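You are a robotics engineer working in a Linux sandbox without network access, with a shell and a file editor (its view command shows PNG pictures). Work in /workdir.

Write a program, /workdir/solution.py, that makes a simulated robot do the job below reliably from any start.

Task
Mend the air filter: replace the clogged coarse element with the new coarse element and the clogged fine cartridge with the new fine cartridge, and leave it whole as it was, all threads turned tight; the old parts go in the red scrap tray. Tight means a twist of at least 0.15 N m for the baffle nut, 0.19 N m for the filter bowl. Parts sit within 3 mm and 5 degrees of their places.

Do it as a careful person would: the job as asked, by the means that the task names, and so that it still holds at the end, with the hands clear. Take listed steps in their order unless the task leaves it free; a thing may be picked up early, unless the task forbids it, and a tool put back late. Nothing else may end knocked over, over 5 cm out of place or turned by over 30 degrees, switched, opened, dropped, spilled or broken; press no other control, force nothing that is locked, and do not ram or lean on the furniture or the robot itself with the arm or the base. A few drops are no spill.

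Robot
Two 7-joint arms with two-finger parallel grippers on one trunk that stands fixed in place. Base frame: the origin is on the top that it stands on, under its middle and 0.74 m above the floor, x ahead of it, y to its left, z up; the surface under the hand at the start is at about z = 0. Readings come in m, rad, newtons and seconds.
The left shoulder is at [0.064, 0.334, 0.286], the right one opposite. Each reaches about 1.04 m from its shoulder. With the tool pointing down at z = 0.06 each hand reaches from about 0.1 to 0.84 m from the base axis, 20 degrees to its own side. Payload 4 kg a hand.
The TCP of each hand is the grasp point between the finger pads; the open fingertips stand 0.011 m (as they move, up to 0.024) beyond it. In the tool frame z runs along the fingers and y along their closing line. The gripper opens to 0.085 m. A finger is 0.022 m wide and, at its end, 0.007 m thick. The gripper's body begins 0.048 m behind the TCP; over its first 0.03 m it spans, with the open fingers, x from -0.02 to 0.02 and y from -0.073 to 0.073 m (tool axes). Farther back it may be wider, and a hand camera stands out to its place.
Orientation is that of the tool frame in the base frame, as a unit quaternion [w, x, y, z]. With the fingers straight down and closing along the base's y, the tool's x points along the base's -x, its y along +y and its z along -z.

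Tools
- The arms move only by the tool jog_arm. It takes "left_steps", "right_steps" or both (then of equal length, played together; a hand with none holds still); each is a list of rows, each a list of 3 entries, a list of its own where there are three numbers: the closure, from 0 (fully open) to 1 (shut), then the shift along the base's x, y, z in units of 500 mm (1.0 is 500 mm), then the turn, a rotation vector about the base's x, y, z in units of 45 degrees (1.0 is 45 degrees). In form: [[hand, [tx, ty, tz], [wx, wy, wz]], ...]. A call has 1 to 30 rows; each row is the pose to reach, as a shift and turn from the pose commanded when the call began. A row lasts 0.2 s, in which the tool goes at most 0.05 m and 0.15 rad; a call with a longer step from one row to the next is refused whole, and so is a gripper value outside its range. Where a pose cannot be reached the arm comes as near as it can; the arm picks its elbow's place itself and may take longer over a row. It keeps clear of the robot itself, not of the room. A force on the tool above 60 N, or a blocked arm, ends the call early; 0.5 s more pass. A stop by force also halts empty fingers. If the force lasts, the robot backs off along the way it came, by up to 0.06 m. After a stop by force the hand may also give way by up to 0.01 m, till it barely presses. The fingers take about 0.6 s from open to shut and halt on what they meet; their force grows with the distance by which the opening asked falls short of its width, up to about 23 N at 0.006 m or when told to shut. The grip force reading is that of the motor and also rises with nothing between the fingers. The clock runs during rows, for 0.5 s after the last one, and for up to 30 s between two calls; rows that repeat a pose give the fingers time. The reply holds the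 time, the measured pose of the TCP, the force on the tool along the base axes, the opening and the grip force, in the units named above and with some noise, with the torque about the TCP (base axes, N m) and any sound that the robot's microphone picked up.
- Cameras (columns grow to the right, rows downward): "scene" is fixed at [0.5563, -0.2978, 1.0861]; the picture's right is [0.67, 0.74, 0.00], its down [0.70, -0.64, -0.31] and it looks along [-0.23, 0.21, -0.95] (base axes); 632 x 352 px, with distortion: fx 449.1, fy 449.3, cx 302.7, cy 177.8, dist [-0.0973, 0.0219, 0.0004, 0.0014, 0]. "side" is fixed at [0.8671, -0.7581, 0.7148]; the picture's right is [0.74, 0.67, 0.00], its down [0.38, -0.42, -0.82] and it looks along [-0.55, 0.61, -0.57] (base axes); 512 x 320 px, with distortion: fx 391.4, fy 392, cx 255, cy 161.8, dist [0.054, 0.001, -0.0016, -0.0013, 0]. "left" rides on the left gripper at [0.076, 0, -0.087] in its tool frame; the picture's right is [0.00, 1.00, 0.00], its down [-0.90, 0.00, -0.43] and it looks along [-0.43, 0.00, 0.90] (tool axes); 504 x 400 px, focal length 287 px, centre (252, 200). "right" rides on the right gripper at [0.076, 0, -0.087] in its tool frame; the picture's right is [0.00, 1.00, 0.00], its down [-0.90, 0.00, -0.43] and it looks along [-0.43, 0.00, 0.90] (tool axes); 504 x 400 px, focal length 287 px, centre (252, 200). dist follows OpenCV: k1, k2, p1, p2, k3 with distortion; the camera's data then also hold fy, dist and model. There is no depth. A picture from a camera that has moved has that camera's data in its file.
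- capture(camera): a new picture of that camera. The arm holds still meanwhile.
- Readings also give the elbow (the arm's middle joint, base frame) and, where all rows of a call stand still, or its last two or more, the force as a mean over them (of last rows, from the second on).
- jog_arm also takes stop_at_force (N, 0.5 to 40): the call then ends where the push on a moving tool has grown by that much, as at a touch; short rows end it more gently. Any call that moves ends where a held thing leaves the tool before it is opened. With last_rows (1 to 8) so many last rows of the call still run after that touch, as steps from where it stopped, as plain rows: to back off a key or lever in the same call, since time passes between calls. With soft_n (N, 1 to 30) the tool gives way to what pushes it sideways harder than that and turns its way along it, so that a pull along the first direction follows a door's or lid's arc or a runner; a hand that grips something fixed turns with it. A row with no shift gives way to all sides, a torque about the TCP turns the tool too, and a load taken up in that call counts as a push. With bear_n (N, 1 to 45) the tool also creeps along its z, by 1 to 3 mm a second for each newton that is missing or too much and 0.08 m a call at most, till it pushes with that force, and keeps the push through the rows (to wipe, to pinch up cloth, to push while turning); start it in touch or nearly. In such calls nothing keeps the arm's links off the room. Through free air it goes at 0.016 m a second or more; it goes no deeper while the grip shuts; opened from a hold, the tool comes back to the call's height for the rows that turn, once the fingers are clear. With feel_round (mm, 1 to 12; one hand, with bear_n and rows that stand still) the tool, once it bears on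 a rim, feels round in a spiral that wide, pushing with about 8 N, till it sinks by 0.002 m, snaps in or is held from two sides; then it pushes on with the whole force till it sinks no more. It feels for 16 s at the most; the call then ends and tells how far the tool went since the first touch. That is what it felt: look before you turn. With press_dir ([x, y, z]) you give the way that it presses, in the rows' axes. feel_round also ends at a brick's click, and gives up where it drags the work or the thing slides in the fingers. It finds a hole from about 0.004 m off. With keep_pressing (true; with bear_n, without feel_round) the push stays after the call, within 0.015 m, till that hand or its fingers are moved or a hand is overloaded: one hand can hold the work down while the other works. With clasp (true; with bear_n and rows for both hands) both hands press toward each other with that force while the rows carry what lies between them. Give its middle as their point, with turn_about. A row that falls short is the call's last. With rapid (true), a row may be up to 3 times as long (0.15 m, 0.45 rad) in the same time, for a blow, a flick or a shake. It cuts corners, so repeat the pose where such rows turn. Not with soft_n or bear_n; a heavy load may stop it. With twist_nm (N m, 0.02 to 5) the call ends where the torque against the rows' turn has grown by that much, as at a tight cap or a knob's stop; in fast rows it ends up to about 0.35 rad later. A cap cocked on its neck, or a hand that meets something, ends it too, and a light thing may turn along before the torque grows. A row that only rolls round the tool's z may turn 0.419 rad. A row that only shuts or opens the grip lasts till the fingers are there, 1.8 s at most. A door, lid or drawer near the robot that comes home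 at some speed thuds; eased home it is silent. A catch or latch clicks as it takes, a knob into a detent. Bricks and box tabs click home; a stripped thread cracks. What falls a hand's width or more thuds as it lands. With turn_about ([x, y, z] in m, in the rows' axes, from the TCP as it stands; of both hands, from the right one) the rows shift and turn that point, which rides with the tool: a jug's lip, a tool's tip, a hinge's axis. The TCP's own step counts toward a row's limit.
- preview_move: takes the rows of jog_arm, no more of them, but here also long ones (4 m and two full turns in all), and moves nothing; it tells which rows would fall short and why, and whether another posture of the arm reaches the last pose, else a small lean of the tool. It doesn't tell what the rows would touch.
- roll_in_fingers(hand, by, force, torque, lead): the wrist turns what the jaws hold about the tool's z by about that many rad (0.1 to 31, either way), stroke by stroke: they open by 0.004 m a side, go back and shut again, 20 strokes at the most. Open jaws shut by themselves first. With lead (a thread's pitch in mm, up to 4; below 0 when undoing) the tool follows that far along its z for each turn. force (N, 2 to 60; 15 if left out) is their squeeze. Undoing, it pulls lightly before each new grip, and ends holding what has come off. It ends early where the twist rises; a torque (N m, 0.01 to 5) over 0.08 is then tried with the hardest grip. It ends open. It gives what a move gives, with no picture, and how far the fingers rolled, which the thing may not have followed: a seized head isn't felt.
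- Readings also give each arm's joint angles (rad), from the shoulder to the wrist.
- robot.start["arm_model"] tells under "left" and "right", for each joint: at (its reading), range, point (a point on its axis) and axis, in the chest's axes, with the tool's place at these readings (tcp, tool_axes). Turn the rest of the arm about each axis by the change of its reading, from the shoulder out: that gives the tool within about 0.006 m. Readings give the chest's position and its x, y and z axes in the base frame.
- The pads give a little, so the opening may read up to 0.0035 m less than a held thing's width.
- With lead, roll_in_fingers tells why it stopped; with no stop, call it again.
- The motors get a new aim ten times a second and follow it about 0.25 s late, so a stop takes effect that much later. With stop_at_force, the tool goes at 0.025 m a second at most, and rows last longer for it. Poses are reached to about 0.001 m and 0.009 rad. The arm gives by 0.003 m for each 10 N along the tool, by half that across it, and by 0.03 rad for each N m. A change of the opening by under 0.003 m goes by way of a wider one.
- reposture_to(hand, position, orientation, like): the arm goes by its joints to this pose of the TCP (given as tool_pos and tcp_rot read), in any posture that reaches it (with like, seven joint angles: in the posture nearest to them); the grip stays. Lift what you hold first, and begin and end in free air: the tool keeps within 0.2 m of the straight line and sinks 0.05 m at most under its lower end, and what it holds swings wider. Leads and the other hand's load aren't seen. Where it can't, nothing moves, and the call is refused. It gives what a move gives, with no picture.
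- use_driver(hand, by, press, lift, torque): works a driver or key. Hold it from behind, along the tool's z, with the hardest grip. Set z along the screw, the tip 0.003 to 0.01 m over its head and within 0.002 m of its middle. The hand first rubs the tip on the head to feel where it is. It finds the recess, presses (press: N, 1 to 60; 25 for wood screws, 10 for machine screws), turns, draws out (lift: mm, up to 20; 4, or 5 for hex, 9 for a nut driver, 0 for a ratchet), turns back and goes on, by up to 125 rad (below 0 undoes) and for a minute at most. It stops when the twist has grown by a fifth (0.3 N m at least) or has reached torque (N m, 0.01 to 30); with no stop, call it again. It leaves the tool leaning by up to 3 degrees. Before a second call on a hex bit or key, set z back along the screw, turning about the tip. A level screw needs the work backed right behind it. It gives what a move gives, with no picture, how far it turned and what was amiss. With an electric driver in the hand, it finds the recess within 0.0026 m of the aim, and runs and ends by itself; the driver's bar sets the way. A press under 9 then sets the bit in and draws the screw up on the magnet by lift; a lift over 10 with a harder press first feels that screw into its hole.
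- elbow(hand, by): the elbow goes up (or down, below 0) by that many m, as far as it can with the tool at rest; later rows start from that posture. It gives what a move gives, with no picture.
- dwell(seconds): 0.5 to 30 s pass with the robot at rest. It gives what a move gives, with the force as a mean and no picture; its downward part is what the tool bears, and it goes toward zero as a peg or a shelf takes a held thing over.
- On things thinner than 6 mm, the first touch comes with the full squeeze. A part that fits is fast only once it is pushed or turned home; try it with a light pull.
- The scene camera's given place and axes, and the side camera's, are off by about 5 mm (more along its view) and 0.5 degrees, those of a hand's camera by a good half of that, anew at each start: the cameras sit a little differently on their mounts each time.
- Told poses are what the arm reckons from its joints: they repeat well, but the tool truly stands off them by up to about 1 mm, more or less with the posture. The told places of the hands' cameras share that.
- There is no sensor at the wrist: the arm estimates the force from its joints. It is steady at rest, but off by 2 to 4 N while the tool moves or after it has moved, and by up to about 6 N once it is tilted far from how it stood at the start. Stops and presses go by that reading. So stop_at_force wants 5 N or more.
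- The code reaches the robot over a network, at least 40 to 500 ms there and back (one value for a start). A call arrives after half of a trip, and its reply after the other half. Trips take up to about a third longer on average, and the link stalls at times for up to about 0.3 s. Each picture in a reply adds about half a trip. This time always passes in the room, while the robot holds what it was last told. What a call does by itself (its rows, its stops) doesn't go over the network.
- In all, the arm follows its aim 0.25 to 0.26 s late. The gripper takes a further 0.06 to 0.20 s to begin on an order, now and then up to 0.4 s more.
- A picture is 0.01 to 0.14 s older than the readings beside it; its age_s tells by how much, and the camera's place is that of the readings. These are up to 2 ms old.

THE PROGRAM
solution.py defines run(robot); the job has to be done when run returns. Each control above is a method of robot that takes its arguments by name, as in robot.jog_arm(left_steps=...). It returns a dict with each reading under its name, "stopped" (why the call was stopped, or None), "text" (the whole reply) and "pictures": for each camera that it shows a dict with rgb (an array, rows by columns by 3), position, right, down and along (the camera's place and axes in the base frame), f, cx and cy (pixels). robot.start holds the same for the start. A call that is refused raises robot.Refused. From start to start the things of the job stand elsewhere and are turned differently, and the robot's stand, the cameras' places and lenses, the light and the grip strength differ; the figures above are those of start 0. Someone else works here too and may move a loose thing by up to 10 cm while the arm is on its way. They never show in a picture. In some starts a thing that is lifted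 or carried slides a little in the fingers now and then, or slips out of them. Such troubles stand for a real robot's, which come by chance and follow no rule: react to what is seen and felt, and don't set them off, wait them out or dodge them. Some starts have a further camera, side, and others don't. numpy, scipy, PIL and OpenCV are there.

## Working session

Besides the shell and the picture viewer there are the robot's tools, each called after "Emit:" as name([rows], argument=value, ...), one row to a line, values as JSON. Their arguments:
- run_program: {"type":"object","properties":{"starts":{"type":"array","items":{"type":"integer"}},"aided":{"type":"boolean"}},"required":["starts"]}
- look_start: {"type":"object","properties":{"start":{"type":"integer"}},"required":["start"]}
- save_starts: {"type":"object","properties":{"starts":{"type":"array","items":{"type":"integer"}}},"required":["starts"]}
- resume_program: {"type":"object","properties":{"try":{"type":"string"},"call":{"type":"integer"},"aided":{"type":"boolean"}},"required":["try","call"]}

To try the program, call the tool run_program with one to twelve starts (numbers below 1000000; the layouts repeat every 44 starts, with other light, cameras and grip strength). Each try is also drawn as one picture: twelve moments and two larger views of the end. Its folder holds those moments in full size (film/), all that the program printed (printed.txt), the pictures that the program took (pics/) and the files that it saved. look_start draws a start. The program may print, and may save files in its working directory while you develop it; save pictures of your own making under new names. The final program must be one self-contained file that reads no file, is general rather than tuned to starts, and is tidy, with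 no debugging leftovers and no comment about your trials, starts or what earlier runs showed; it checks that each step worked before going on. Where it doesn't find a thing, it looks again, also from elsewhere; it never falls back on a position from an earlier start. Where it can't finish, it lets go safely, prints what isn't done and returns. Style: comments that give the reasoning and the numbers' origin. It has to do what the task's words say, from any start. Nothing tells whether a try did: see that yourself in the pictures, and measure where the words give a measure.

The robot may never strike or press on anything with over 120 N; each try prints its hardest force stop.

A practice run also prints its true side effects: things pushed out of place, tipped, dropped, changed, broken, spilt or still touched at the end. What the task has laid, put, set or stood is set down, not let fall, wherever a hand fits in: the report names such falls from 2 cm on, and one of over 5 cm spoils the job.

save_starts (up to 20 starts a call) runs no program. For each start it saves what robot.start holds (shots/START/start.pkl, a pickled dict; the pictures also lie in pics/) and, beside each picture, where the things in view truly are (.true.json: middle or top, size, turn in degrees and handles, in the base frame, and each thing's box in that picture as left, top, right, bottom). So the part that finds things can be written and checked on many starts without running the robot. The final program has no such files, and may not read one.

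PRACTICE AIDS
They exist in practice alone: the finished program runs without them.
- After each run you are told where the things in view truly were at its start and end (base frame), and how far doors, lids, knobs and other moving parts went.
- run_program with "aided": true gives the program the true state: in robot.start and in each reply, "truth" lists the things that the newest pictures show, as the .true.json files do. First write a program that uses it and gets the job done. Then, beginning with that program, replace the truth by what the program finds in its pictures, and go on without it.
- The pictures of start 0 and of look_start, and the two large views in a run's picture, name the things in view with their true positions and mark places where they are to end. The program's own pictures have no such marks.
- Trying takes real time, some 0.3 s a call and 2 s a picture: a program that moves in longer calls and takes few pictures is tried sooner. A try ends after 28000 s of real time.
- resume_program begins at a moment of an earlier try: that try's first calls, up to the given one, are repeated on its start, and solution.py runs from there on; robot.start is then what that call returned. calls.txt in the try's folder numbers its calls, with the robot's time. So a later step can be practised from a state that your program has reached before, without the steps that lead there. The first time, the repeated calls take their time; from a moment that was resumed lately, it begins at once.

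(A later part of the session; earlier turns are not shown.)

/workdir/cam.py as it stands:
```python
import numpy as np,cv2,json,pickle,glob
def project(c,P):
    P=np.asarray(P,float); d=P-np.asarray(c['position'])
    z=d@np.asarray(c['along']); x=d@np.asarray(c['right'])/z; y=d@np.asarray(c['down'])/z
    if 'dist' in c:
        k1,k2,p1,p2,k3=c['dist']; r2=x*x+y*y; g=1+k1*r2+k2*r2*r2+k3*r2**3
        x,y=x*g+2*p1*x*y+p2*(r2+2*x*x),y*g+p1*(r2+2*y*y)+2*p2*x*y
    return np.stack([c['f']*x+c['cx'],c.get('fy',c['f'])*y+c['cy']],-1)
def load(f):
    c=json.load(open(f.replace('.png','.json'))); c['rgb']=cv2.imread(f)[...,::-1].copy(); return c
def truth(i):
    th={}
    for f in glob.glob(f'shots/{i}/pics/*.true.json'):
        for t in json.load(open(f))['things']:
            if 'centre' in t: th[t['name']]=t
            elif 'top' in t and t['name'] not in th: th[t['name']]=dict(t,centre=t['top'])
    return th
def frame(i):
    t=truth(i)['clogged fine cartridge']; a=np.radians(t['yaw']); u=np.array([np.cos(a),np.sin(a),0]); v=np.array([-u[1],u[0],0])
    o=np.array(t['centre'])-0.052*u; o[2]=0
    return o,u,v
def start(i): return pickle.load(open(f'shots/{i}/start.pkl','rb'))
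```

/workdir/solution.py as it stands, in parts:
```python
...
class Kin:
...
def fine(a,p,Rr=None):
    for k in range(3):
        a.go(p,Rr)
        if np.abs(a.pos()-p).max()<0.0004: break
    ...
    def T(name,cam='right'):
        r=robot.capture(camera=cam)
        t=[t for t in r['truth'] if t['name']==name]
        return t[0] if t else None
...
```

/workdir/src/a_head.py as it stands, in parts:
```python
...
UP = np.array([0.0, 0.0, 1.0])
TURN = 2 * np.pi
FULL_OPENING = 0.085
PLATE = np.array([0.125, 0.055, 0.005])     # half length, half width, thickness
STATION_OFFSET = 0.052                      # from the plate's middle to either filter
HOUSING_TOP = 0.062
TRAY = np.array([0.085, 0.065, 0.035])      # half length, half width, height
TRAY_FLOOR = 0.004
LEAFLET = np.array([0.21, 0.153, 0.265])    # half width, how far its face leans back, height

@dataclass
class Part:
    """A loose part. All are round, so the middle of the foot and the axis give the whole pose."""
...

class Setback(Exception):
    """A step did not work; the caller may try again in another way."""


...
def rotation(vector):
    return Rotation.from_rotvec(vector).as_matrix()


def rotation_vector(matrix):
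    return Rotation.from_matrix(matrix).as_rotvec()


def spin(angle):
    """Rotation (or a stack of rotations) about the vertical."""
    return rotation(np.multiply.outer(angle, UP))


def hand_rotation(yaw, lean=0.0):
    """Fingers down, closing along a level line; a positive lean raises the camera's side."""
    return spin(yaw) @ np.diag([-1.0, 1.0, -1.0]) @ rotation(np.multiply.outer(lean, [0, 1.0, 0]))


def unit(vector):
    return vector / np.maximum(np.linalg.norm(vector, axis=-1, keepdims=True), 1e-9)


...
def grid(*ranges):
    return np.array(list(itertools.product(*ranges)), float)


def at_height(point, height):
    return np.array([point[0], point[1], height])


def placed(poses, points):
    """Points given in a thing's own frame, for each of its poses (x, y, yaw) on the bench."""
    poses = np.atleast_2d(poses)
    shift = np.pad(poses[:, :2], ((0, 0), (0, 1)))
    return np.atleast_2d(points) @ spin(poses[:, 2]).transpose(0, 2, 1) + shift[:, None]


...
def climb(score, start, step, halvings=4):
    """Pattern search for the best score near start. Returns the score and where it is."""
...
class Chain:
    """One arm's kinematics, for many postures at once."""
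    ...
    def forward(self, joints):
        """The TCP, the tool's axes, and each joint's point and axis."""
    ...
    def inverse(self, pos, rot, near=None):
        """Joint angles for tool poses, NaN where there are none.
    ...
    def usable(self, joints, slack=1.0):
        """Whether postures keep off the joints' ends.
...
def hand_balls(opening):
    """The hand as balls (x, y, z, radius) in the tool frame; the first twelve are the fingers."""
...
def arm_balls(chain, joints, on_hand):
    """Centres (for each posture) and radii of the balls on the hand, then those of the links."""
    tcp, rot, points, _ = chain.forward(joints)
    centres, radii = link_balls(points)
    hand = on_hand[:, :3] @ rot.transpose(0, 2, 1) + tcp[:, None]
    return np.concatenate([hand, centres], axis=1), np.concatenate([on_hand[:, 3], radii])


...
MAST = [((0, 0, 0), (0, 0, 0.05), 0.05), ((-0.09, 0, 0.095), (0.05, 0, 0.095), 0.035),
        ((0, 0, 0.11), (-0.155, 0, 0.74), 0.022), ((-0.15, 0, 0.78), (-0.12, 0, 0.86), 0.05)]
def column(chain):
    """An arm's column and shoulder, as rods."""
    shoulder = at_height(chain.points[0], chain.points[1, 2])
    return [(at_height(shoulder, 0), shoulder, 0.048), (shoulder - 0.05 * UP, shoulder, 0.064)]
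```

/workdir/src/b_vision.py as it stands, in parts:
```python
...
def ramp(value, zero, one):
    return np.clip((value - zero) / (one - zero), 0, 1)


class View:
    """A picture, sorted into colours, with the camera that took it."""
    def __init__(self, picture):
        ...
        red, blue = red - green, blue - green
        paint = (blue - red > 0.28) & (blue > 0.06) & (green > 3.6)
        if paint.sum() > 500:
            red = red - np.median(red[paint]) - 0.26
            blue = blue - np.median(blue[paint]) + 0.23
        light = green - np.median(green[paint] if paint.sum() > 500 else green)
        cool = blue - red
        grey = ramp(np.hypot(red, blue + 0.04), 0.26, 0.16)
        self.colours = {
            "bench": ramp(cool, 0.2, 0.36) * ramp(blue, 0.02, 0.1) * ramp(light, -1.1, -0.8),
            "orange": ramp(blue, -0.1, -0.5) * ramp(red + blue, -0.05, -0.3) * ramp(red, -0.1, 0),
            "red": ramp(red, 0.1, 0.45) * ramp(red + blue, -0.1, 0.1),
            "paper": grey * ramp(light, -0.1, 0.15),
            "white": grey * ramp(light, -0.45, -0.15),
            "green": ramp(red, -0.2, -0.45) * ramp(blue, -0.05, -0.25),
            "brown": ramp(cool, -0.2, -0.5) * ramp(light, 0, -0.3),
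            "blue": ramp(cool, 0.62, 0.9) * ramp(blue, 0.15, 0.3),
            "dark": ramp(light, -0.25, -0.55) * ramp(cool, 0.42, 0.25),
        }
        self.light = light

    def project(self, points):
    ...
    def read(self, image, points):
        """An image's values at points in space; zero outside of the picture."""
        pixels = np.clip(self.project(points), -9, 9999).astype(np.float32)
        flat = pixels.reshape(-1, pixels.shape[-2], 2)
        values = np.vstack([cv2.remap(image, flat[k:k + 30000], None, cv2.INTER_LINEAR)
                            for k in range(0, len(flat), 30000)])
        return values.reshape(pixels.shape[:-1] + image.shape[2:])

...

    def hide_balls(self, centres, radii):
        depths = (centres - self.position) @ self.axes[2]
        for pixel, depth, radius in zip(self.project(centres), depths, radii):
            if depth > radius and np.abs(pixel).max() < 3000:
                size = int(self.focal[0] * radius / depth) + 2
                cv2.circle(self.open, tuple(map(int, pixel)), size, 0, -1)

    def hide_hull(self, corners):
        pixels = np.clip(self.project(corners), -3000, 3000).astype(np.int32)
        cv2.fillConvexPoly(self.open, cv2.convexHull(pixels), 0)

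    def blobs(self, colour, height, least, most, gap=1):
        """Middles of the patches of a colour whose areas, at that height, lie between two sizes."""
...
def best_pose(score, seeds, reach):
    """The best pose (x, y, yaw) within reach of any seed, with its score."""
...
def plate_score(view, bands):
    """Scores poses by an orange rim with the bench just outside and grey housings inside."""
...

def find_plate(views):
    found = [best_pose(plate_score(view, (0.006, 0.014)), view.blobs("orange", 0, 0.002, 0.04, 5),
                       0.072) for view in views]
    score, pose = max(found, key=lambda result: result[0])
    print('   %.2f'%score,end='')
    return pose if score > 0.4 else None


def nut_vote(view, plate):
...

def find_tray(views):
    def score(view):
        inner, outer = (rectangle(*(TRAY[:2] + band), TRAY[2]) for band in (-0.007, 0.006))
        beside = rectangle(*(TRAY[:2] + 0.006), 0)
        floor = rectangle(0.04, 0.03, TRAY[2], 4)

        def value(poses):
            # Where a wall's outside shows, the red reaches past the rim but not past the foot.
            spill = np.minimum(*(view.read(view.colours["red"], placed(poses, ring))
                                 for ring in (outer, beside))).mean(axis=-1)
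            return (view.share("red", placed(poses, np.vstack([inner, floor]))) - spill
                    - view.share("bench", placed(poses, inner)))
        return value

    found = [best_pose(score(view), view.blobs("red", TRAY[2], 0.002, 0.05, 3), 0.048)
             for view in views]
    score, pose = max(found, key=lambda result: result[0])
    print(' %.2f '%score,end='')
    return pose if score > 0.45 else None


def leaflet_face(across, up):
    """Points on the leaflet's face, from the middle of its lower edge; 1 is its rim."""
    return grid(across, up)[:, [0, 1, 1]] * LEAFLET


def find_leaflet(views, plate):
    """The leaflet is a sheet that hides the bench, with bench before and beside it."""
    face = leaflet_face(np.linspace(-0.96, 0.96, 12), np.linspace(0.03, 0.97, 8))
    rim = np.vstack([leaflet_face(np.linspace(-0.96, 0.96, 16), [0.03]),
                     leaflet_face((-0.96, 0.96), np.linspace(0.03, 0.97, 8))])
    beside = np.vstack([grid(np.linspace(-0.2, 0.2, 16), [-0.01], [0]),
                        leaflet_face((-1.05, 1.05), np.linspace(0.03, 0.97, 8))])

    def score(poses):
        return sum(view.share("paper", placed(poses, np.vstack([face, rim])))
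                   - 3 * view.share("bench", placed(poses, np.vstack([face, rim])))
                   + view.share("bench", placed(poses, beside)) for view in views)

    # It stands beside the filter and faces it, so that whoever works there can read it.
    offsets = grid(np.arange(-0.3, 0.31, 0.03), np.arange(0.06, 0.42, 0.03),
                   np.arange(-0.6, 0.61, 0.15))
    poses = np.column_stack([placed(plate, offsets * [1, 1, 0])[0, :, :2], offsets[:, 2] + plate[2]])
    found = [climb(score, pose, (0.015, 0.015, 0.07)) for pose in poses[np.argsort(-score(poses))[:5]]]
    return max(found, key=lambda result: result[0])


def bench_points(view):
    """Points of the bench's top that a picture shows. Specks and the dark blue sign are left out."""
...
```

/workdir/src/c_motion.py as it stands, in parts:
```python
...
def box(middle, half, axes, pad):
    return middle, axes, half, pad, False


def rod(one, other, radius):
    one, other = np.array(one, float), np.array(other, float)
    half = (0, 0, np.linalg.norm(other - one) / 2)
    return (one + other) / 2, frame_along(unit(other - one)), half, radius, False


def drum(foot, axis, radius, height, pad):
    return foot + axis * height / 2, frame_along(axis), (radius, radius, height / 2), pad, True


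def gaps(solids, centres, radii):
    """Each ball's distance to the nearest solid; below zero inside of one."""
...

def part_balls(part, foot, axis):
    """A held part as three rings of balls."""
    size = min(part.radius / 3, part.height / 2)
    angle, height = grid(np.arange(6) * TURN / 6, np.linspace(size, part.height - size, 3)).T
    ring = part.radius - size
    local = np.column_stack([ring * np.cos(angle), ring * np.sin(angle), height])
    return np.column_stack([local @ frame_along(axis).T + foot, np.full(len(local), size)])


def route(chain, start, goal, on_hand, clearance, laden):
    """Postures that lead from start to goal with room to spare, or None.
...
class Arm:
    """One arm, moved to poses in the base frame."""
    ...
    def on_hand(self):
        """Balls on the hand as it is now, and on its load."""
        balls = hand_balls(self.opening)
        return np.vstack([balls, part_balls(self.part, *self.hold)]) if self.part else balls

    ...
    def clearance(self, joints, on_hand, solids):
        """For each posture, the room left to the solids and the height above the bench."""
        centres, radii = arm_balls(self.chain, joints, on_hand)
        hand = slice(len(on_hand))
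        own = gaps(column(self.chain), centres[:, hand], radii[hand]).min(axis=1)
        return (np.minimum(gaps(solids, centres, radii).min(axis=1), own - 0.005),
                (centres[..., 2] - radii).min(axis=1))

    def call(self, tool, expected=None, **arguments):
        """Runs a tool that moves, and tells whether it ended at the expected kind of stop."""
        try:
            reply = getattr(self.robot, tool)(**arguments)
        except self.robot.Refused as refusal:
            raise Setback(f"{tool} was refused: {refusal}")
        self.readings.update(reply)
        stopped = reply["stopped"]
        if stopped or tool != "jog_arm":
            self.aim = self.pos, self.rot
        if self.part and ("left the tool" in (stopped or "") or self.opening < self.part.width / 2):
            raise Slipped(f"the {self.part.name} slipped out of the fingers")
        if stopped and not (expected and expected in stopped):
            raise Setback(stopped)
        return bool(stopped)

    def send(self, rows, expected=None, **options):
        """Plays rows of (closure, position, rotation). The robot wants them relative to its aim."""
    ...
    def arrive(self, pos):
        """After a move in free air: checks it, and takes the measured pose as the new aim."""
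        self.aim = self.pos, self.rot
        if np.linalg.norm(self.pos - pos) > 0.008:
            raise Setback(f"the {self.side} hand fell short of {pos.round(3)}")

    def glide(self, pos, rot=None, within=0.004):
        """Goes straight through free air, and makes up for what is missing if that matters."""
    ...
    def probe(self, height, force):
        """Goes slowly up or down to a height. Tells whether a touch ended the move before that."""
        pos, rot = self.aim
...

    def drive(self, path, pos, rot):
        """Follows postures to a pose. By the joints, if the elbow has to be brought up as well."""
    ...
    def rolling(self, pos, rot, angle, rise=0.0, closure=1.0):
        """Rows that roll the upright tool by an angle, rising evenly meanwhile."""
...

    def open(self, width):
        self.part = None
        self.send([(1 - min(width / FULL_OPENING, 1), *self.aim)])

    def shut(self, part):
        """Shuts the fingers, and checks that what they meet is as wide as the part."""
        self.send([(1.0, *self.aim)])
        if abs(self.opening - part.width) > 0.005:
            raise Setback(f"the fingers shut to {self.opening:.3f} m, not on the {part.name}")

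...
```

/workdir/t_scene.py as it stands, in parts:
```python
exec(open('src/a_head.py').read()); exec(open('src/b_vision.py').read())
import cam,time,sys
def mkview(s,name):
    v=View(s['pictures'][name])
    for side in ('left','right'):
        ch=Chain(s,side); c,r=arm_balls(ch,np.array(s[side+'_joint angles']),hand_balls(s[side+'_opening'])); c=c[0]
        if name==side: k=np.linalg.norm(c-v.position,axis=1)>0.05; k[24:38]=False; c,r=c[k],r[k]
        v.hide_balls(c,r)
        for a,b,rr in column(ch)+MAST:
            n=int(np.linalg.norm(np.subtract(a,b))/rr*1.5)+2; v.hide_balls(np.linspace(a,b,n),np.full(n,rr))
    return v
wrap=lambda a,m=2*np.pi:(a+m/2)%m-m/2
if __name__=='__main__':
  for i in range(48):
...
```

View /workdir/v/a.png

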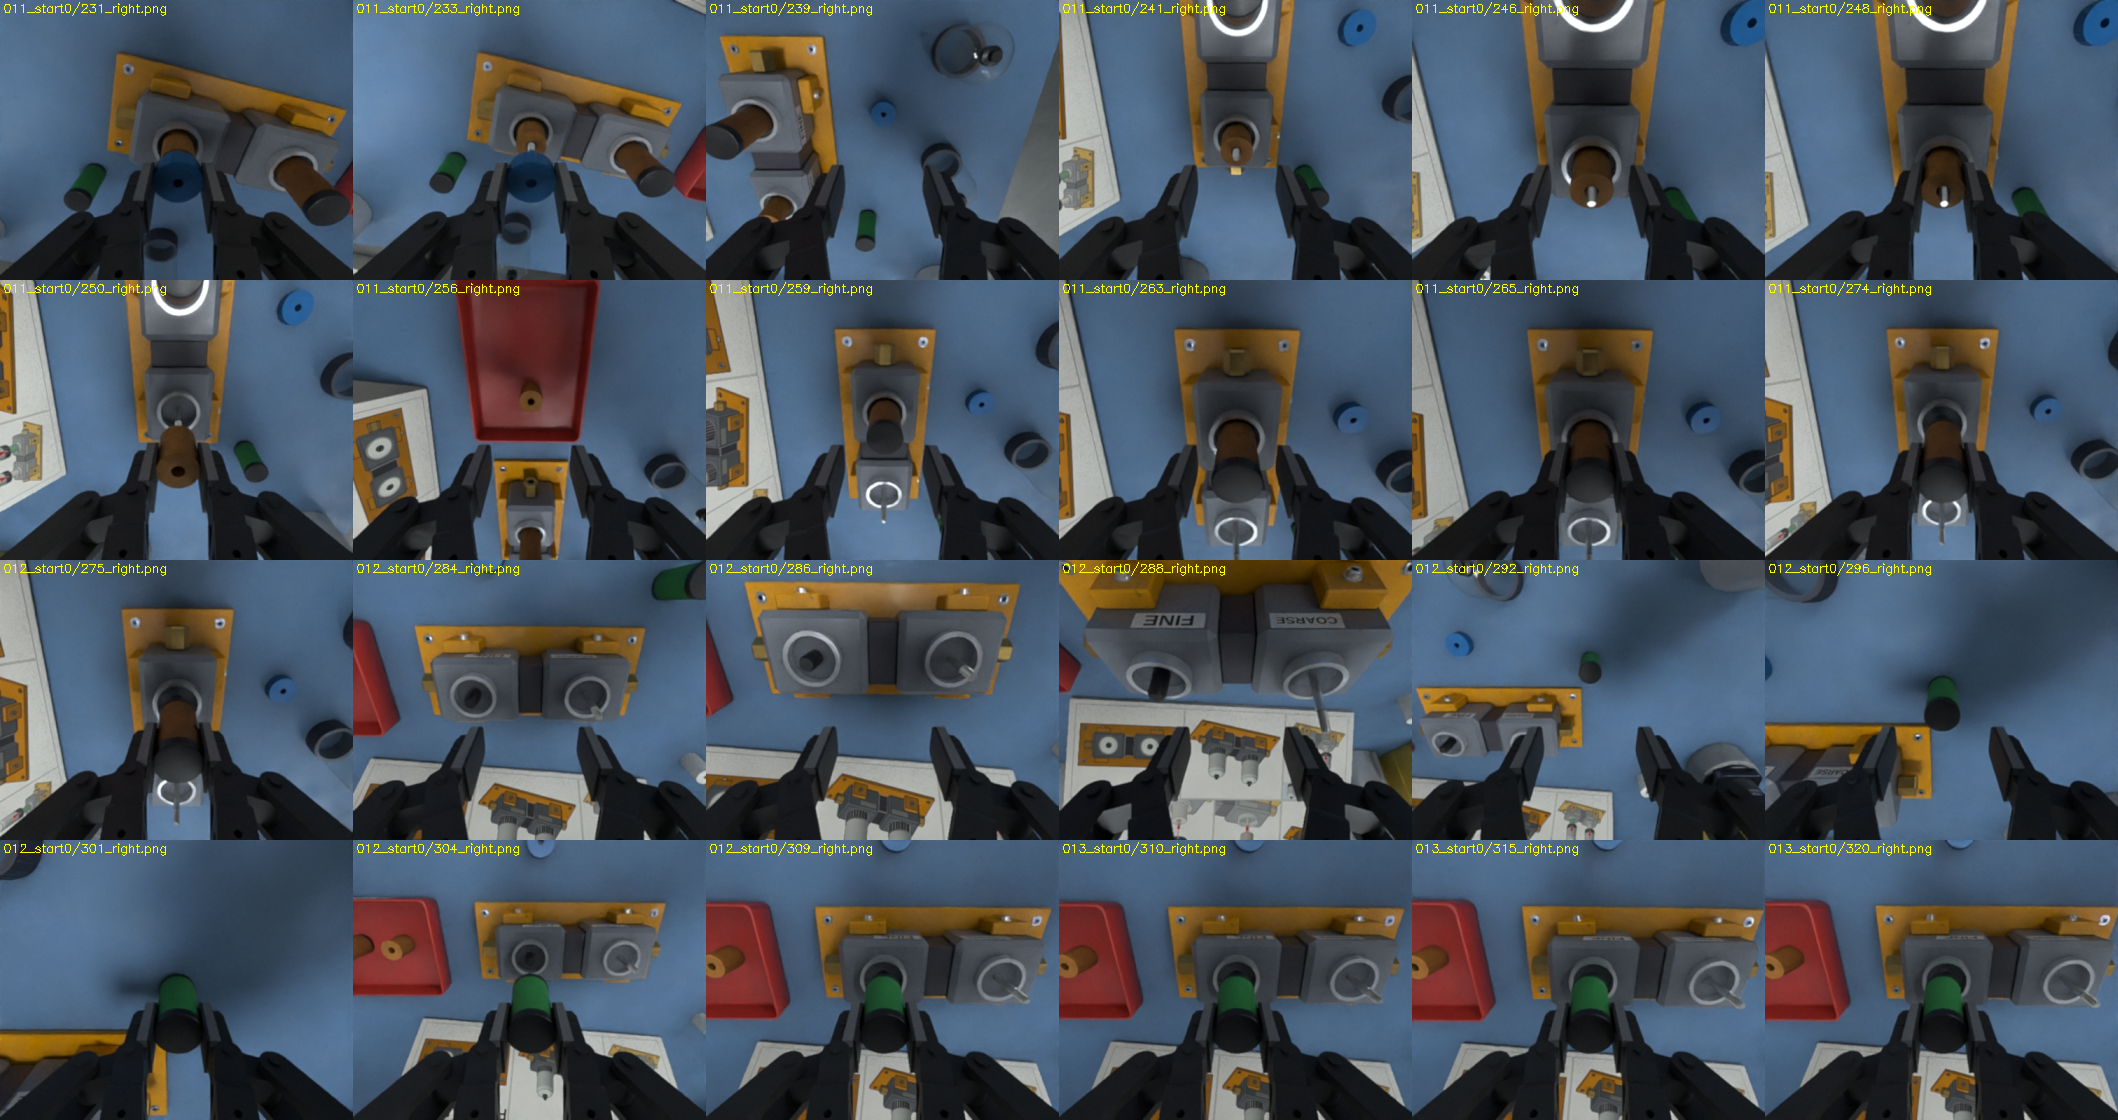

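```bash
cd /workdir && python - <<'EOF'
a=open('src/a_head.py').read()
i=a.index('@dataclass\nclass Part'); j=a.index('class Setback')
a=a[:i]+'''@dataclass(frozen=True)
class Kind:
    """What a kind of part is like. All are round, so a foot point and an axis give their pose."""
    radius: float
    height: float
    width: float            # the opening that the fingers read when they hold it
    grip: float             # the TCP's height above its foot when it is held
    seat: float             # its foot's height when it is fitted
    shape: tuple            # the cylinders that a camera sees: (radius, from, to)
    pitch: float = 0.0      # of its thread, if it has one
    travel: float = 0.0     # from where the thread takes to where it is home
    twists: tuple = ()      # tightening torques in N m: the one aimed at, then ones that will do


# The fingertips reach 0.023 m past the TCP. The grips keep them above the bench for the flat nut,
# above the neck for the inserts and above the collar for a bowl. Of the clear bowls only the collar
# and the drain plug show. The twists are twice what the job asks, then a fifth more than it asks.
BOWL = Kind(0.0255, 0.094, 0.0485, 0.054, HOUSING_TOP, ((0.0255, 0, 0.018), (0.007, 0.075, 0.087)),
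            0.002, 0.004, (0.38, 0.3, 0.23))
NUT = Kind(0.0155, 0.013, 0.0307, 0.0265, 0.096, ((0.0155, 0, 0.013),),
           0.001, 0.006, (0.3, 0.24, 0.18))
ELEMENT = Kind(0.013, 0.034, 0.0257, 0.04, HOUSING_TOP, ((0.013, 0, 0.034),))
CARTRIDGE = Kind(0.014, 0.055, 0.028, 0.044, HOUSING_TOP, ((0.014, 0, 0.055),))


@dataclass(eq=False)
class Part:
    name: str
    kind: Kind
    colours: tuple              # the one that tells it apart, then any other that it has
    station: "Station"
    place: str                  # "filter", "bench", "hand", "tray" or "lost"
    foot: np.ndarray = None     # for a lost part, where it was last known to be
    axis: np.ndarray = field(default_factory=UP.copy)

    @property
    def middle(self):
        return self.foot + self.axis * self.kind.height / 2

    @property
    def upright(self):
        return self.axis[2] > 0.9


@dataclass(eq=False)
class Station:
    """One of the two filters on the plate."""
    side: int                   # the end of the plate that it is on
    pin: tuple                  # radius and top of the stud or spigot in its middle
    centre: np.ndarray = None
    arm: "Arm" = None


'''+a[j:]
open('src/a_head.py','w').write(a)
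c=open('src/c_motion.py').read()
c=c.replace("def part_balls(part, foot, axis)","def part_balls(kind, foot, axis)").replace("part.radius","kind.radius").replace("part.height","kind.height")
c=c.replace("part_balls(self.part, *self.hold)","part_balls(self.part.kind, *self.hold)").replace("self.part.width","self.part.kind.width").replace("- part.width","- part.kind.width")
open('src/c_motion.py','w').write(c)
b=open('src/b_vision.py').read()
b=b.replace('''        self.colours = {
''','''        crimson = ramp(red, 0.1, 0.45) * ramp(red + blue, -0.1, 0.1)
        self.colours = {
''').replace('''"red": ramp(red, 0.1, 0.45) * ramp(red + blue, -0.1, 0.1),''','''"red": crimson,''')
b=b.replace('''"brown": ramp(cool, -0.2, -0.5) * ramp(light, 0, -0.3),''','''"brown": ramp(cool, -0.1, -0.4) * ramp(light, 0.1, -0.1) * (1 - crimson),''')
b=b.replace('''"dark": ramp(light, -0.25, -0.55) * ramp(cool, 0.42, 0.25),''','''"dark": ramp(light, -0.2, -0.5) * ramp(np.abs(cool), 0.42, 0.25),''')
b=b.replace('''"green": ramp(red, -0.2, -0.45) * ramp(blue, -0.05, -0.25),''','''"green": ramp(red, -0.12, -0.35) * ramp(blue, 0.02, -0.15),''')
b=b.replace('''        self.light = light
''','''        self.light = light
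''')
b=b.replace('''    def hide_balls(self, centres, radii):
        depths''','''    def hide_robot(self, centres, radii):
        """Marks what these balls cover. The robot is grey and black, so colours stay in view."""
        depths''').replace('''                cv2.circle(self.open, tuple(map(int, pixel)), size, 0, -1)
''','''                cv2.circle(self.open, tuple(map(int, pixel)), size, 0, -1)
        vivid = np.max([self.colours[name] for name in ("bench", "orange", "red", "green")], axis=0)
        self.open[(vivid > 0.9) & (self.light > -0.9)] = 1
''')
b+='''
def outline(view, anchors, axes, shape, grow):
    """Points round the silhouettes of cylinders that are grown (or shrunk) all round."""
    eye = unit(view.position - anchors)
    side = unit(np.cross(axes, eye))
    front = np.cross(side, axes)
    facing = np.sign((axes * eye).sum(axis=1))[:, None]
    points = []
    for radius, low, high in shape:
        # The camera's side of a cylinder is outlined by its far end, the other side by its near end.
        count = 2 * int(radius / 0.0013)
        angles = np.r_[(np.arange(count) + 0.5) * TURN / count, 0, 0, 0, np.pi, np.pi, np.pi]
        ends = np.r_[-np.sign(np.sin(angles[:count])), -0.6, 0, 0.6, -0.6, 0, 0.6] * facing
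        along = (low + high) / 2 + ends * ((high - low) / 2 + grow)
        ring = np.cos(angles)[:, None] * side[:, None] + np.sin(angles)[:, None] * front[:, None]
        points.append(anchors[:, None] + along[..., None] * axes[:, None] + (radius + grow) * ring)
    return np.concatenate(points, axis=1)


def find_part(view, part, seeds, floor):
    """The best fit near the seeds: its score, foot and axis. A part either stands or lies."""
    kind = part.kind
    anchor = np.mean(kind.shape[0][1:])
    shape = [(radius, low - anchor, high - anchor) for radius, low, high in kind.shape]
    body = np.max([view.colours[name] for name in part.colours], axis=0)
    layers = np.dstack([view.logs, body])

    def pose_of(poses, level, lying):
        axes = spin(poses[:, 2])[:, :, 0] if lying else np.tile(UP, (len(poses), 1))
        height = level + (kind.radius if lying else anchor)
        return np.column_stack([poses[:, :2], np.full(len(poses), height)]), axes

    def score(poses, level, lying, band):
        # Its own colours just inside of the outline and not outside, and a sharp change across it.
        inner, outer = (outline(view, *pose_of(poses, level, lying), shape, grow)
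                        for grow in (-band, band))
        seen = view.read(view.open, inner) * view.read(view.open, outer)
        change = view.read(layers, inner) - view.read(layers, outer)
        evidence = change[..., 3] + np.tanh(np.linalg.norm(change[..., :3], axis=-1) / 0.5)
        return (evidence * seen).mean(axis=1) / np.maximum(seen.mean(axis=1), 0.8) / 2

    best = 0.0, None, None
    for seed in seeds:
        level = floor(seed)
        band = max(0.0012, 1.4 * np.linalg.norm(seed - view.position) / view.focal[0])
        around = np.linspace(-0.018, 0.018, 10)
        headings = np.arange(0, TURN if len(shape) > 1 else np.pi, np.pi / 12)
        for lying in (False, True):
            poses = grid(around, around, headings if lying else [0]) + at_height(seed, 0)
            rough = poses[np.argmax(score(poses, level, lying, max(band, 0.0022)))]
            value, pose = climb(lambda poses: score(poses, level, lying, band), rough,
                                (0.002, 0.002, 0.12 * lying), 3)
            middle, axis = (item[0] for item in pose_of(pose[None], level, lying))
            core = outline(view, middle[None], axis[None], shape[:1], -2 * band)
            value *= ramp(view.read(view.colours[part.colours[0]], core).mean(), 0, 0.15)
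            if value > best[0]:
                best = value, middle - anchor * axis, axis
    return best


def part_seeds(view, part, level=0.0):
    """Patches that have the part's colour and are not too large or too small for it."""
    radius, low, high = part.kind.shape[0]
    area = 2 * radius * (high - low) + np.pi * radius ** 2
    return view.blobs(part.colours[0], level + (low + high) / 2, 0.04 * area, 2.5 * area, 3)

'''
open('src/b_vision.py','w').write(b)
t=open('t_scene.py').read()
i=t.index('def mkview'); j=t.index('wrap=')
t=t[:i]+'''def mkview(s,name):
    v=View(s['pictures'][name]); C=[];Rr=[]
    for side in ('left','right'):
        ch=Chain(s,side); c,r=arm_balls(ch,np.array(s[side+'_joint angles']),hand_balls(s[side+'_opening'])); c=c[0]
        if name==side: c,r=c[:26],r[:26]
        C.append(c);Rr.append(r)
        for a,b,rr in column(ch)+MAST:
            n=int(np.linalg.norm(np.subtract(a,b))/rr*1.5)+2; C.append(np.linspace(a,b,n)); Rr.append(np.full(n,rr))
    v.hide_robot(np.vstack(C),np.concatenate(Rr))
    return v
'''+t[j:]
open('t_scene.py','w').write(t)
EOF
cat > t_part.py <<'EOF'
from t_scene import *
import io,contextlib
P={'new coarse element':Part('e',ELEMENT,('white',),None,'lost'),'new fine cartridge':Part('c',CARTRIDGE,('green','dark'),None,'lost')}
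for i in range(48):
    s=cam.start(i); T=cam.truth(i); o,u,vv=cam.frame(i); out='%2d'%i
    for cn in ('scene','side','left','right'):
        v=mkview(s,cn)
        if 'filter leaflet' in T:
            t=T['filter leaflet']; a=np.radians(t['yaw']); lp=np.r_[t['centre'][:2]+(spin(a)@[0,-.0965,0])[:2],a]
            v.hide_hull(placed(lp,leaflet_face((-1.05,1.05),(0,1.05)))[0])
        v.hide_hull(placed([*o[:2],np.arctan2(u[1],u[0])],grid((-.125,.125),(-.055,.055),(0,.02)))[0])
        out+=' |'
        for n,p in P.items():
            sd=part_seeds(v,p); L=(sd-o)@np.array([u,vv]).T; sd=sd[(abs(L[:,0])<.6)&(L[:,1]>-.32)&(L[:,1]<.53)]
            sc,f,ax=find_part(v,p,sd,lambda s:0.)
            if f is None: out+='     --       '; continue
            e=np.linalg.norm((f+ax*p.kind.height/2)[:2]-T[n]['centre'][:2])*1000
            out+=' %.2f %3.0f%s%s(%2d)'%(sc,e,'L' if ax[2]<.5 else ' ','!' if e>30 else ' ',len(sd))
    print(out)
EOF
time python t_part.py
```

```text
 0 | 0.91  14  ( 4) 0.91  11  ( 1) | 0.85  11  ( 7) 0.95  19L ( 1) | 0.41 628L!( 4)     --        | 0.41 552L!( 3)     --       
 1 | 0.97   9  ( 6) 0.44   9  ( 1) | 0.94  18  ( 8)     --        | 0.55 492L!( 3)     --        | 0.25 986 !( 2)     --       
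 2 | 0.92   7  ( 7) 0.92   4  ( 1) | 0.96   2  ( 7) 0.98   2  ( 1) | 0.95   2  ( 2)     --        | 0.89   2  ( 2)     --       
 3 | 0.96   6  ( 4) 0.81   2  ( 1) | 0.85  15L ( 5) 0.92   6  ( 1) | 0.93   2  ( 6)     --        | 0.01 278 !( 1)     --       
 4 | 0.97  13  (13) 0.93  15  ( 1) | 0.92  20L ( 9) 0.95  20L ( 1) | 0.41 582L!( 2)     --        | 0.48 470L!( 1)     --       
 5 | 0.95  13  ( 4) 0.94   9  ( 1) | 0.87  23L ( 4) 0.97   3  ( 1) | 0.44 345 !( 5)     --        | 0.34 514 !( 6) 0.70   5  ( 1)
 6 | 0.94  10  ( 5) 0.90   4  ( 1) | 0.91   4L ( 7) 0.72   6L ( 1) |     --            --        |     --            --       
 7 | 0.97  15  ( 6) 0.84  10  ( 1) | 0.93 360L!(10) 0.97  10L ( 1) | 0.36 134L!( 2)     --        | 0.47 298 !( 9)     --       
 8 | 0.97  14  ( 5) 0.93   7  ( 1) | 0.91   6  ( 8) 0.72   1  ( 1) | 0.90   6  ( 6) 0.54   8  ( 1) |     --            --       
 9 | 0.89   7  ( 5) 0.96   9  ( 1) | 0.96   2  ( 5) 0.97   3  ( 1) | 0.83   6  ( 4) 0.99   4  ( 1) | 0.94   4  ( 2)     --       
10 | 0.98  19  ( 9) 0.66  19  ( 1) | 0.96  15L ( 7) 0.91  10  ( 1) | 0.44 566L!( 1)     --        | 0.36 166L!( 1)     --       
11 | 0.98  12  ( 8) 0.94   8  ( 1) | 0.93  10L ( 5) 0.87   4  ( 1) | 0.90   7  ( 3)     --        | 0.93   5  ( 5)     --       
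12 | 0.55   2L ( 7) 0.95   4  ( 1) | 0.81  10  (14) 0.97  20L ( 1) | 0.39 469L!( 1)     --        | 0.41 434L!( 2)     --       
13 | 0.98   2  ( 9) 0.98   4  ( 1) | 0.91   6  ( 8)     --        | 0.62 245 !( 3) 0.74   0  ( 1) | 0.59 226 !( 4) 0.77   1  ( 1)
14 | 0.93  18  ( 8) 0.96  17  ( 1) | 0.97  13  (11) 0.95   9  ( 1) | 0.41 791L!( 2)     --        | 0.12 486 !( 1)     --       
15 | 0.69 268 !( 5) 0.52   5  ( 1) | 0.95   3  ( 7) 0.98  18L ( 1) | 0.53 436L!( 5)     --        | 0.41  10L ( 3)     --       
16 | 0.90   4  ( 6) 0.74   6  ( 3) | 0.95   8  ( 5) 0.94   6  ( 1) |     --            --        |     --            --       
17 | 0.72  14  ( 8) 0.95  15  ( 1) | 0.97   4  ( 8) 0.95   5  ( 1) | 0.44 529L!( 3)     --        | 0.97   5  ( 7)     --       
18 | 0.95   1  (12) 0.45   1  ( 1) | 0.97  11  ( 9) 0.96   4  ( 1) | 0.97   5  ( 2)     --        | 0.89   9  ( 3)     --       
19 | 0.96   4  ( 6) 0.58   4  ( 1) | 0.82   4L ( 7) 0.92   4  ( 1) | 0.53 689L!( 3)     --        | 0.00 148 !( 1)     --       
20 | 0.95  18  ( 6)     --        | 0.93  10  (10) 0.97   7  ( 1) | 0.46 298L!( 5)     --        | 0.65 265 !( 4) 0.79   2  ( 1)
21 | 0.58 449L!( 7) 0.72  14  ( 1) | 0.93   2  (10) 0.96   7  ( 1) | 0.42 522L!( 3)     --        | 0.14 173L!( 3)     --       
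22 | 0.64 488L!( 7) 0.61   4  ( 1) | 0.96   5  ( 5) 0.96   5  ( 1) | 0.43 534L!( 5) 0.97   4  ( 1) | 0.61 190 !( 5) 0.77   4  ( 1)
23 | 0.50 295L!( 3) 0.83   4  ( 1) | 0.98   6  (10) 0.95   4  ( 1) | 0.39 378L!( 3)     --        | 0.25 317L!( 4) 0.48  17L ( 1)
24 | 0.93  21  ( 4) 0.92  14  ( 1) | 0.82 419L!( 8) 0.97  22L ( 1) | 0.37 424L!( 1)     --        | 0.29 637L!( 2)     --       
25 | 0.95   8  ( 8) 0.80   6  ( 1) | 0.82 390L!( 8) 0.97  18L ( 1) | 0.44 734L!( 4)     --        | 0.36 356L!( 4)     --       
26 | 0.89   6  ( 8) 0.60   4  ( 1) | 0.98   7  ( 9)     --        | 0.42 238L!( 3) 0.99   4  ( 1) | 0.38 296 !( 6) 0.94   5  ( 1)
27 | 0.95  13  ( 9) 0.91  10  ( 1) | 0.69 425L!( 5)     --        | 0.96   5  ( 7)     --        | 0.03 195L!( 1) 0.62   1  ( 1)
28 | 0.92  12  ( 5) 0.92   9  ( 1) | 0.96   4  ( 5) 0.94   6  ( 1) | 0.93   3  ( 3) 0.87   2  ( 1) | 0.37 194L!( 3) 0.87   3  ( 1)
29 | 0.92  10  ( 7) 0.55   4  ( 1) | 0.90  20L (10) 0.86  21L ( 1) | 0.36 371L!( 3)     --        | 0.27 397L!( 6)     --       
30 | 0.98  11  (11)     --        | 0.89   9  ( 7) 0.66   5  ( 1) | 0.53 390L!( 1)     --        | 0.45 363L!( 3)     --       
31 | 0.91  13  ( 4) 0.55  14  ( 1) | 0.87  20L ( 7) 0.95   4  ( 1) | 0.91   4  ( 2)     --        | 0.78   6L ( 4)     --       
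32 | 0.97   6  (15) 0.90   7  ( 1) | 0.92   2  ( 7) 0.98  14L ( 1) | 0.43 430L!( 2) 0.18   3  ( 1) | 0.46 355L!( 1) 0.70   7  ( 1)
33 | 0.97   3  ( 5)     --        | 0.86  10L (10) 0.93  12L ( 1) | 0.43 522L!( 2) 0.98   3  ( 1) | 0.61 142 !( 5) 0.80   4  ( 1)
34 | 0.97   7  ( 5) 0.92   5  ( 1) | 0.19 154 !( 3) 0.90  10  ( 1) | 0.87   6  ( 5) 0.90   3  ( 1) | 0.92   3  ( 4) 0.97   4  ( 1)
35 | 0.92  16  ( 9) 0.95  16  ( 1) | 0.76 484L!( 3) 0.95   7L ( 1) | 0.47 414L!( 4)     --        | 0.41 496L!( 2)     --       
36 | 0.87  13  ( 8) 0.85   9  ( 1) | 0.89   4  (11) 0.96  13L ( 1) | 0.46 284L!( 1)     --        | 0.92   1  ( 4)     --       
37 | 0.96  13  ( 6) 0.84  12  ( 1) | 0.95   4  ( 5) 0.97   6  ( 1) | 0.51 415L!( 2) 0.39  16L ( 1) | 0.47 334L!( 1)     --       
38 | 0.95   4  ( 3) 0.95   1  ( 1) | 0.90   7  ( 5) 0.99  18L ( 1) | 0.51   7L ( 3) 0.37   4  ( 1) | 0.95   5  ( 4) 0.98   3  ( 1)
39 | 0.96   9  ( 7) 0.90   6  ( 1) | 0.86  11L (12) 0.57  13L ( 1) | 0.96   3  ( 6)     --        | 0.86   7  ( 3)     --       
40 | 0.97   7  ( 4) 0.86   4  ( 1) | 0.78 353L!( 7) 0.83  12  ( 1) | 0.51  62L!( 6) 0.72   4  ( 1) | 0.26 374 !( 2)     --       
41 | 0.98   7  ( 6) 0.96   8  ( 1) | 0.90   7  ( 8) 0.81  12L ( 1) | 0.55 408L!( 3) 0.73   9  ( 1) | 0.56 618 !( 1)     --       
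42 | 0.86  16  ( 8) 0.92  11  ( 1) | 0.75   4L (10) 0.98  15L ( 1) | 0.96   2  ( 5) 0.90   2  ( 1) | 0.88   3  ( 3) 0.78   2  ( 1)
43 | 0.96  12  (11) 0.90  12  ( 1) | 0.82 657L!( 9) 0.67  20L ( 1) | 0.49 676L!( 1)     --        | 0.40 154L!( 2)     --       
44 | 0.96   5  ( 7) 0.39   2  ( 1) | 0.89  13  (11) 0.97  17L ( 1) | 0.46 253L!( 4) 0.55  15L ( 1) | 0.56 249 !( 6) 0.90   6  ( 1)
45 | 0.93  17  ( 9) 0.83  17  ( 1) | 0.94   2  (13) 0.88   4  ( 1) | 0.58 494L!( 4)     --        | 0.36 296L!( 2)     --       
46 | 0.85   6  ( 8) 0.93   9  ( 1) | 0.93  18  (12)     --        | 0.94   4  ( 4)     --        | 0.46  10L ( 2)     --       
47 | 0.90   7  ( 8) 0.97   7  ( 1) | 0.96   6  ( 8) 0.97   6  ( 1) | 0.50 293L!( 2)     --        |     --            --       
real	0m26.023s
user	0m25.895s
sys	0m0.340s
```

```bash
cd /workdir && python - <<'EOF'
b=open('src/b_vision.py').read()
b=b.replace("    print('   %.2f'%score,end='')\n","").replace("    print(' %.2f '%score,end='')\n","")
i=b.index('def find_plate'); j=b.index('def find_tray')
b=b[:i]+'''def fit_plate(view, pose):
    """The plate's pose as this view has it, from a rough one. None if too little of it shows."""
    around = np.arange(-0.024, 0.025, 0.008)
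    poses = pose + grid(around, around, [0])
    rough = poses[np.argmax(plate_score(view, (0.006, 0.014))(poses))]
    pixel = np.linalg.norm(at_height(pose, 0) - view.position) / view.focal[0]
    score, pose = climb(plate_score(view, (1.5 * pixel, 3 * pixel)), rough, (0.004, 0.004, 0.03), 5)
    return pose if score > 0.3 else None


def nut_vote(view, plate):
    """Above zero if the blue nut shows on the plate's first filter, below zero on its second."""
    top = grid(*[np.linspace(-0.011, 0.011, 5)] * 2, [NUT.seat + NUT.height])
    first, second = (placed(plate, top + [side * STATION_OFFSET, 0, 0]) for side in (-1, 1))
    cool = np.clip(view.logs[..., 2] - view.logs[..., 0], 0, 1)
    shown = view.read(view.open, first) * view.read(view.open, second)
    return ((view.read(cool, first) - view.read(cool, second)) * shown).mean()


def find_plate(views):
    """The plate's pose, with its x pointing from the coarse filter to the fine one."""
    found = [best_pose(plate_score(view, (0.006, 0.014)), view.blobs("orange", 0, 0.002, 0.04, 5),
                       0.072) for view in views]
    score, pose = max(found, key=lambda result: result[0])
    if score < 0.45:
        return None
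    fits = [(view, fit_plate(view, pose)) for view in views]
    vote = sum(nut_vote(view, fit) for view, fit in fits if fit is not None)
    return pose + [0, 0, np.pi * (vote < 0)] if abs(vote) > 0.15 else None


'''+b[j:]
b=b.replace('''    return max(found, key=lambda result: result[0])


def bench_points''','''    score, pose = max(found, key=lambda result: result[0])
    return pose if score > 0.6 else None


def bench_points''')
i=b.index('def find_part'); j=b.index('def part_seeds')
b=b[:i]+'''def find_part(view, part, seeds):
    """The best fit near the seeds, which lie on what carries it: its score, foot and axis."""
    kind = part.kind
    anchor = np.mean(kind.shape[0][1:])
    shape = [(radius, low - anchor, high - anchor) for radius, low, high in kind.shape]
    layers = np.dstack([view.logs, np.max([view.colours[name] for name in part.colours], axis=0)])
    ground = np.max([view.colours[name] for name in ("bench", "red", "orange")], axis=0)

    def pose_of(poses, level, lying):
        axes = spin(poses[:, 2])[:, :, 0] if lying else np.tile(UP, (len(poses), 1))
        height = level + (kind.radius if lying else anchor)
        return np.column_stack([poses[:, :2], np.full(len(poses), height)]), axes

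    def score(poses, level, lying, band):
        # Its own colours just inside of the outline and not outside, and a sharp change across it.
        inner, outer = (outline(view, *pose_of(poses, level, lying), shape, grow)
                        for grow in (-band, band))
        seen = view.read(view.open, inner) * view.read(view.open, outer)
        change = view.read(layers, inner) - view.read(layers, outer)
        evidence = change[..., 3] + np.tanh(np.linalg.norm(change[..., :3], axis=-1) / 0.5)
        return (evidence * seen).mean(axis=1) / np.maximum(seen.mean(axis=1), 0.8) / 2

    best = 0.0, None, None
    for seed, lying in itertools.product(seeds, (False, True)):
        band = max(0.0012, 1.4 * np.linalg.norm(seed - view.position) / view.focal[0])
        around = np.linspace(-0.018, 0.018, 10)
        headings = np.arange(0, TURN if len(shape) > 1 else np.pi, np.pi / 12) if lying else [0]
        poses = grid(around, around, headings) + at_height(seed, 0)
        rough = poses[np.argmax(score(poses, seed[2], lying, max(band, 0.0022)))]
        value, pose = climb(lambda poses: score(poses, seed[2], lying, band), rough,
                            (0.002, 0.002, 0.12 * lying), 3)
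        middle, axis = pose_of(pose[None], seed[2], lying)
        inner, outer = (outline(view, middle, axis, shape[:1], grow) for grow in (-band, 2 * band))
        value *= (ramp(view.read(view.colours[part.colours[0]], inner).mean(), 0, 0.05)
                  * ramp(view.read(ground, outer).mean(), 0.1, 0.6))
        # From some sides a standing and a lying part look alike; then it stays as it was.
        value -= 0.06 * (lying == (abs(part.axis[2]) > 0.5))
        if value > best[0]:
            best = value, middle[0] - anchor * axis[0], axis[0]
    return best


'''+b[j:]
b=b.replace("def part_seeds(view, part, level=0.0):","def part_seeds(view, part, level):")
b=b.replace("    return view.blobs(part.colours[0], level + (low + high) / 2, 0.04 * area, 2.5 * area, 3)\n",
"    height = (low + high) / 2\n    return view.blobs(part.colours[0], level + height, 0.03 * area, 2.5 * area, 3) - height * UP\n")
open('src/b_vision.py','w').write(b)
a=open('src/a_head.py').read()
a=a.replace('''    axis: np.ndarray = field(default_factory=UP.copy)

    @property
    def middle''','''    axis: np.ndarray = field(default_factory=UP.copy)
    rise: float = 0.0           # how far up its thread the turns so far should have brought it
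    misses: list = field(default_factory=list)      # places where it seemed to be, and was not

    @property
    def middle''')
open('src/a_head.py','w').write(a)
EOF
cat > src/d_room.py <<'EOF'

# ---------------------------------------------------------------------------------------- room

class Room:
    """What is known of the workplace."""

    def __init__(self):
        self.plate = self.tray = self.leaflet = None    # poses (x, y, yaw)
        self.bins = []
        self.extent = np.zeros((2, 2))      # the bench's corners in the plate's frame
        self.cells = grid(np.arange(-0.7, 1.1, 0.02), np.arange(-1.0, 1.0, 0.02), [0])
        self.bare = np.zeros(len(self.cells), bool)     # cells that were seen to be plain bench
        self.coarse, self.fine = Station(-1, (0.003, 0.106)), Station(1, (0.006, 0.083))
        self.coarse_bowl = Part("coarse filter's bowl", BOWL, ("dark",), self.coarse, "filter")
        self.fine_bowl = Part("fine filter's bowl", BOWL, ("dark",), self.fine, "filter")
        self.nut = Part("baffle nut", NUT, ("blue",), self.coarse, "filter")
        self.old_element = Part("clogged element", ELEMENT, ("brown",), self.coarse, "filter")
        self.new_element = Part("new element", ELEMENT, ("white",), self.coarse, "lost")
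        self.old_cartridge = Part("clogged cartridge", CARTRIDGE, ("brown", "dark"), self.fine,
                                  "filter")
        self.new_cartridge = Part("new cartridge", CARTRIDGE, ("green", "dark"), self.fine, "lost")
        self.parts = [self.coarse_bowl, self.fine_bowl, self.nut, self.old_element,
                      self.new_element, self.old_cartridge, self.new_cartridge]

    def set_plate(self, pose):
        self.plate = pose
        for station in (self.coarse, self.fine):
            self.set_station(station, placed(pose, [station.side * STATION_OFFSET, 0, 0])[0, 0])

    def set_station(self, station, centre):
        station.centre = at_height(centre, 0)
        for part in self.parts:
            if part.station is station and part.place == "filter":
                part.foot = at_height(centre, part.kind.seat)

    def local(self, pose, points):
        return (points - at_height(pose, 0)) @ spin(pose[2])

    def within(self, pose, half, points):
        return (np.abs(self.local(pose, points)[..., :2]) < half[:2]).all(axis=-1)

    def on_bench(self, points):
        flat = self.local(self.plate, points)[..., :2]
        return ((flat > self.extent[0] - 0.02) & (flat < self.extent[1] + 0.02)).all(axis=-1)

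    def in_tray(self, point):
        return self.tray is not None and self.within(self.tray, TRAY, point)

    def floor(self, point):
        """The height of what would carry a part that had come to rest at this point."""
        if self.within(self.plate, (0.088, 0.034), point):
            return HOUSING_TOP
        return PLATE[2] * self.within(self.plate, PLATE, point) + TRAY_FLOOR * self.in_tray(point)

    def leaflet_corners(self):
        back = grid((-LEAFLET[0], LEAFLET[0]), [0.193], [0])
        return placed(self.leaflet, np.vstack([leaflet_face((-1.04, 1.04), (-0.02, 1.03)), back]))[0]

    def note_bench(self, view):
        """Widens the known extent of the bench, and notes where it is bare."""
        points = self.local(self.plate, bench_points(view))[:, :2]
        if len(points) > 200:
            low, high = np.percentile(points, (0.1, 99.9), axis=0)
            self.extent = np.array([np.minimum(self.extent[0], low), np.maximum(self.extent[1], high)])
        self.bare |= view.read(view.colours["bench"] * view.open, self.cells) > 0.8

    def solids(self, skip=()):
        """All that the arms must keep clear of, but for the parts and stations in skip."""
        solids = [rod(one, other, radius + 0.005) for one, other, radius in MAST]
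        if self.plate is None:      # nothing is known yet, so all that is low counts as taken
            return solids + [box(np.zeros(3), (2, 2, 0.28), np.eye(3), 0)]

        def add(pose, middle, half, pad, tip=0.0):
            solids.append(box(placed(pose, middle)[0, 0], half, spin(pose[2]) @ rotation([tip, 0, 0]),
                              pad))

        # The bench stands in a corner: walls run behind the leaflet and beyond the fine filter's end.
        add(self.plate, (self.extent[1, 0] + 0.5, 0, 0), (0.5, 3, 3), 0)
        add(self.plate, (0, self.extent[1, 1] + 0.51, 0), (3, 0.5, 3), 0)
        add(self.plate, (0, 0, 0), PLATE, 0.002)
        add(self.plate, (0, 0, 0), (0.088, 0.035, HOUSING_TOP), 0.003)      # housings
        add(self.plate, (0, 0, 0), (0.085, 0.05, 0.03), 0.002)              # their clamps
        add(self.plate, (0, 0, 0.035), (0.11, 0.009, 0.009), 0.003)         # their ports
        if self.leaflet is not None:
            add(self.leaflet, LEAFLET * (0, 0.5, 0.5), (LEAFLET[0], 0.002, 0.153), 0.012, -np.pi / 6)
            add(self.leaflet, (0, 0.172, 0.13), (LEAFLET[0], 0.02, 0.133), 0.012)
            add(self.leaflet, (0, 0.12, 0), (LEAFLET[0], 0.06, 0.09), 0.012)
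        if self.tray is not None:
            for side in (-1, 1):
                add(self.tray, (side * (TRAY[0] - 0.003), 0, 0), (0.003, TRAY[1], TRAY[2]), 0.004)
                add(self.tray, (0, side * (TRAY[1] - 0.003), 0), (TRAY[0], 0.003, TRAY[2]), 0.004)
        solids += [drum(at_height(middle, 0), UP, 0.14, 0.125, 0.02) for middle in self.bins]
        for station in (self.coarse, self.fine):
            if station not in skip:
                solids.append(drum(station.centre, UP, 0.022, 0.071, 0.002))        # the neck
                solids.append(drum(station.centre, UP, *station.pin, 0.002))
        solids += [drum(part.foot, part.axis, part.kind.radius, part.kind.height, 0.003)
                   for part in self.parts
                   if part.place in ("filter", "bench", "tray") and part not in skip
                   and not (part.place == "filter" and part.station in skip)]
        return solids


# ------------------------------------------------------------------------------------ planning

@dataclass
class Reach:
    """A pose to work at, which the hand enters and leaves straight up and down."""
    arm: Arm
    pos: np.ndarray
    rot: np.ndarray
    lift: float             # how far above it the hand arrives
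    opening: float          # of the fingers, when they are not holding
    postures: np.ndarray    # above it, and at it
    cost: float
    turn: float = 0.0       # how far the hand may roll there

    @property
    def above(self):
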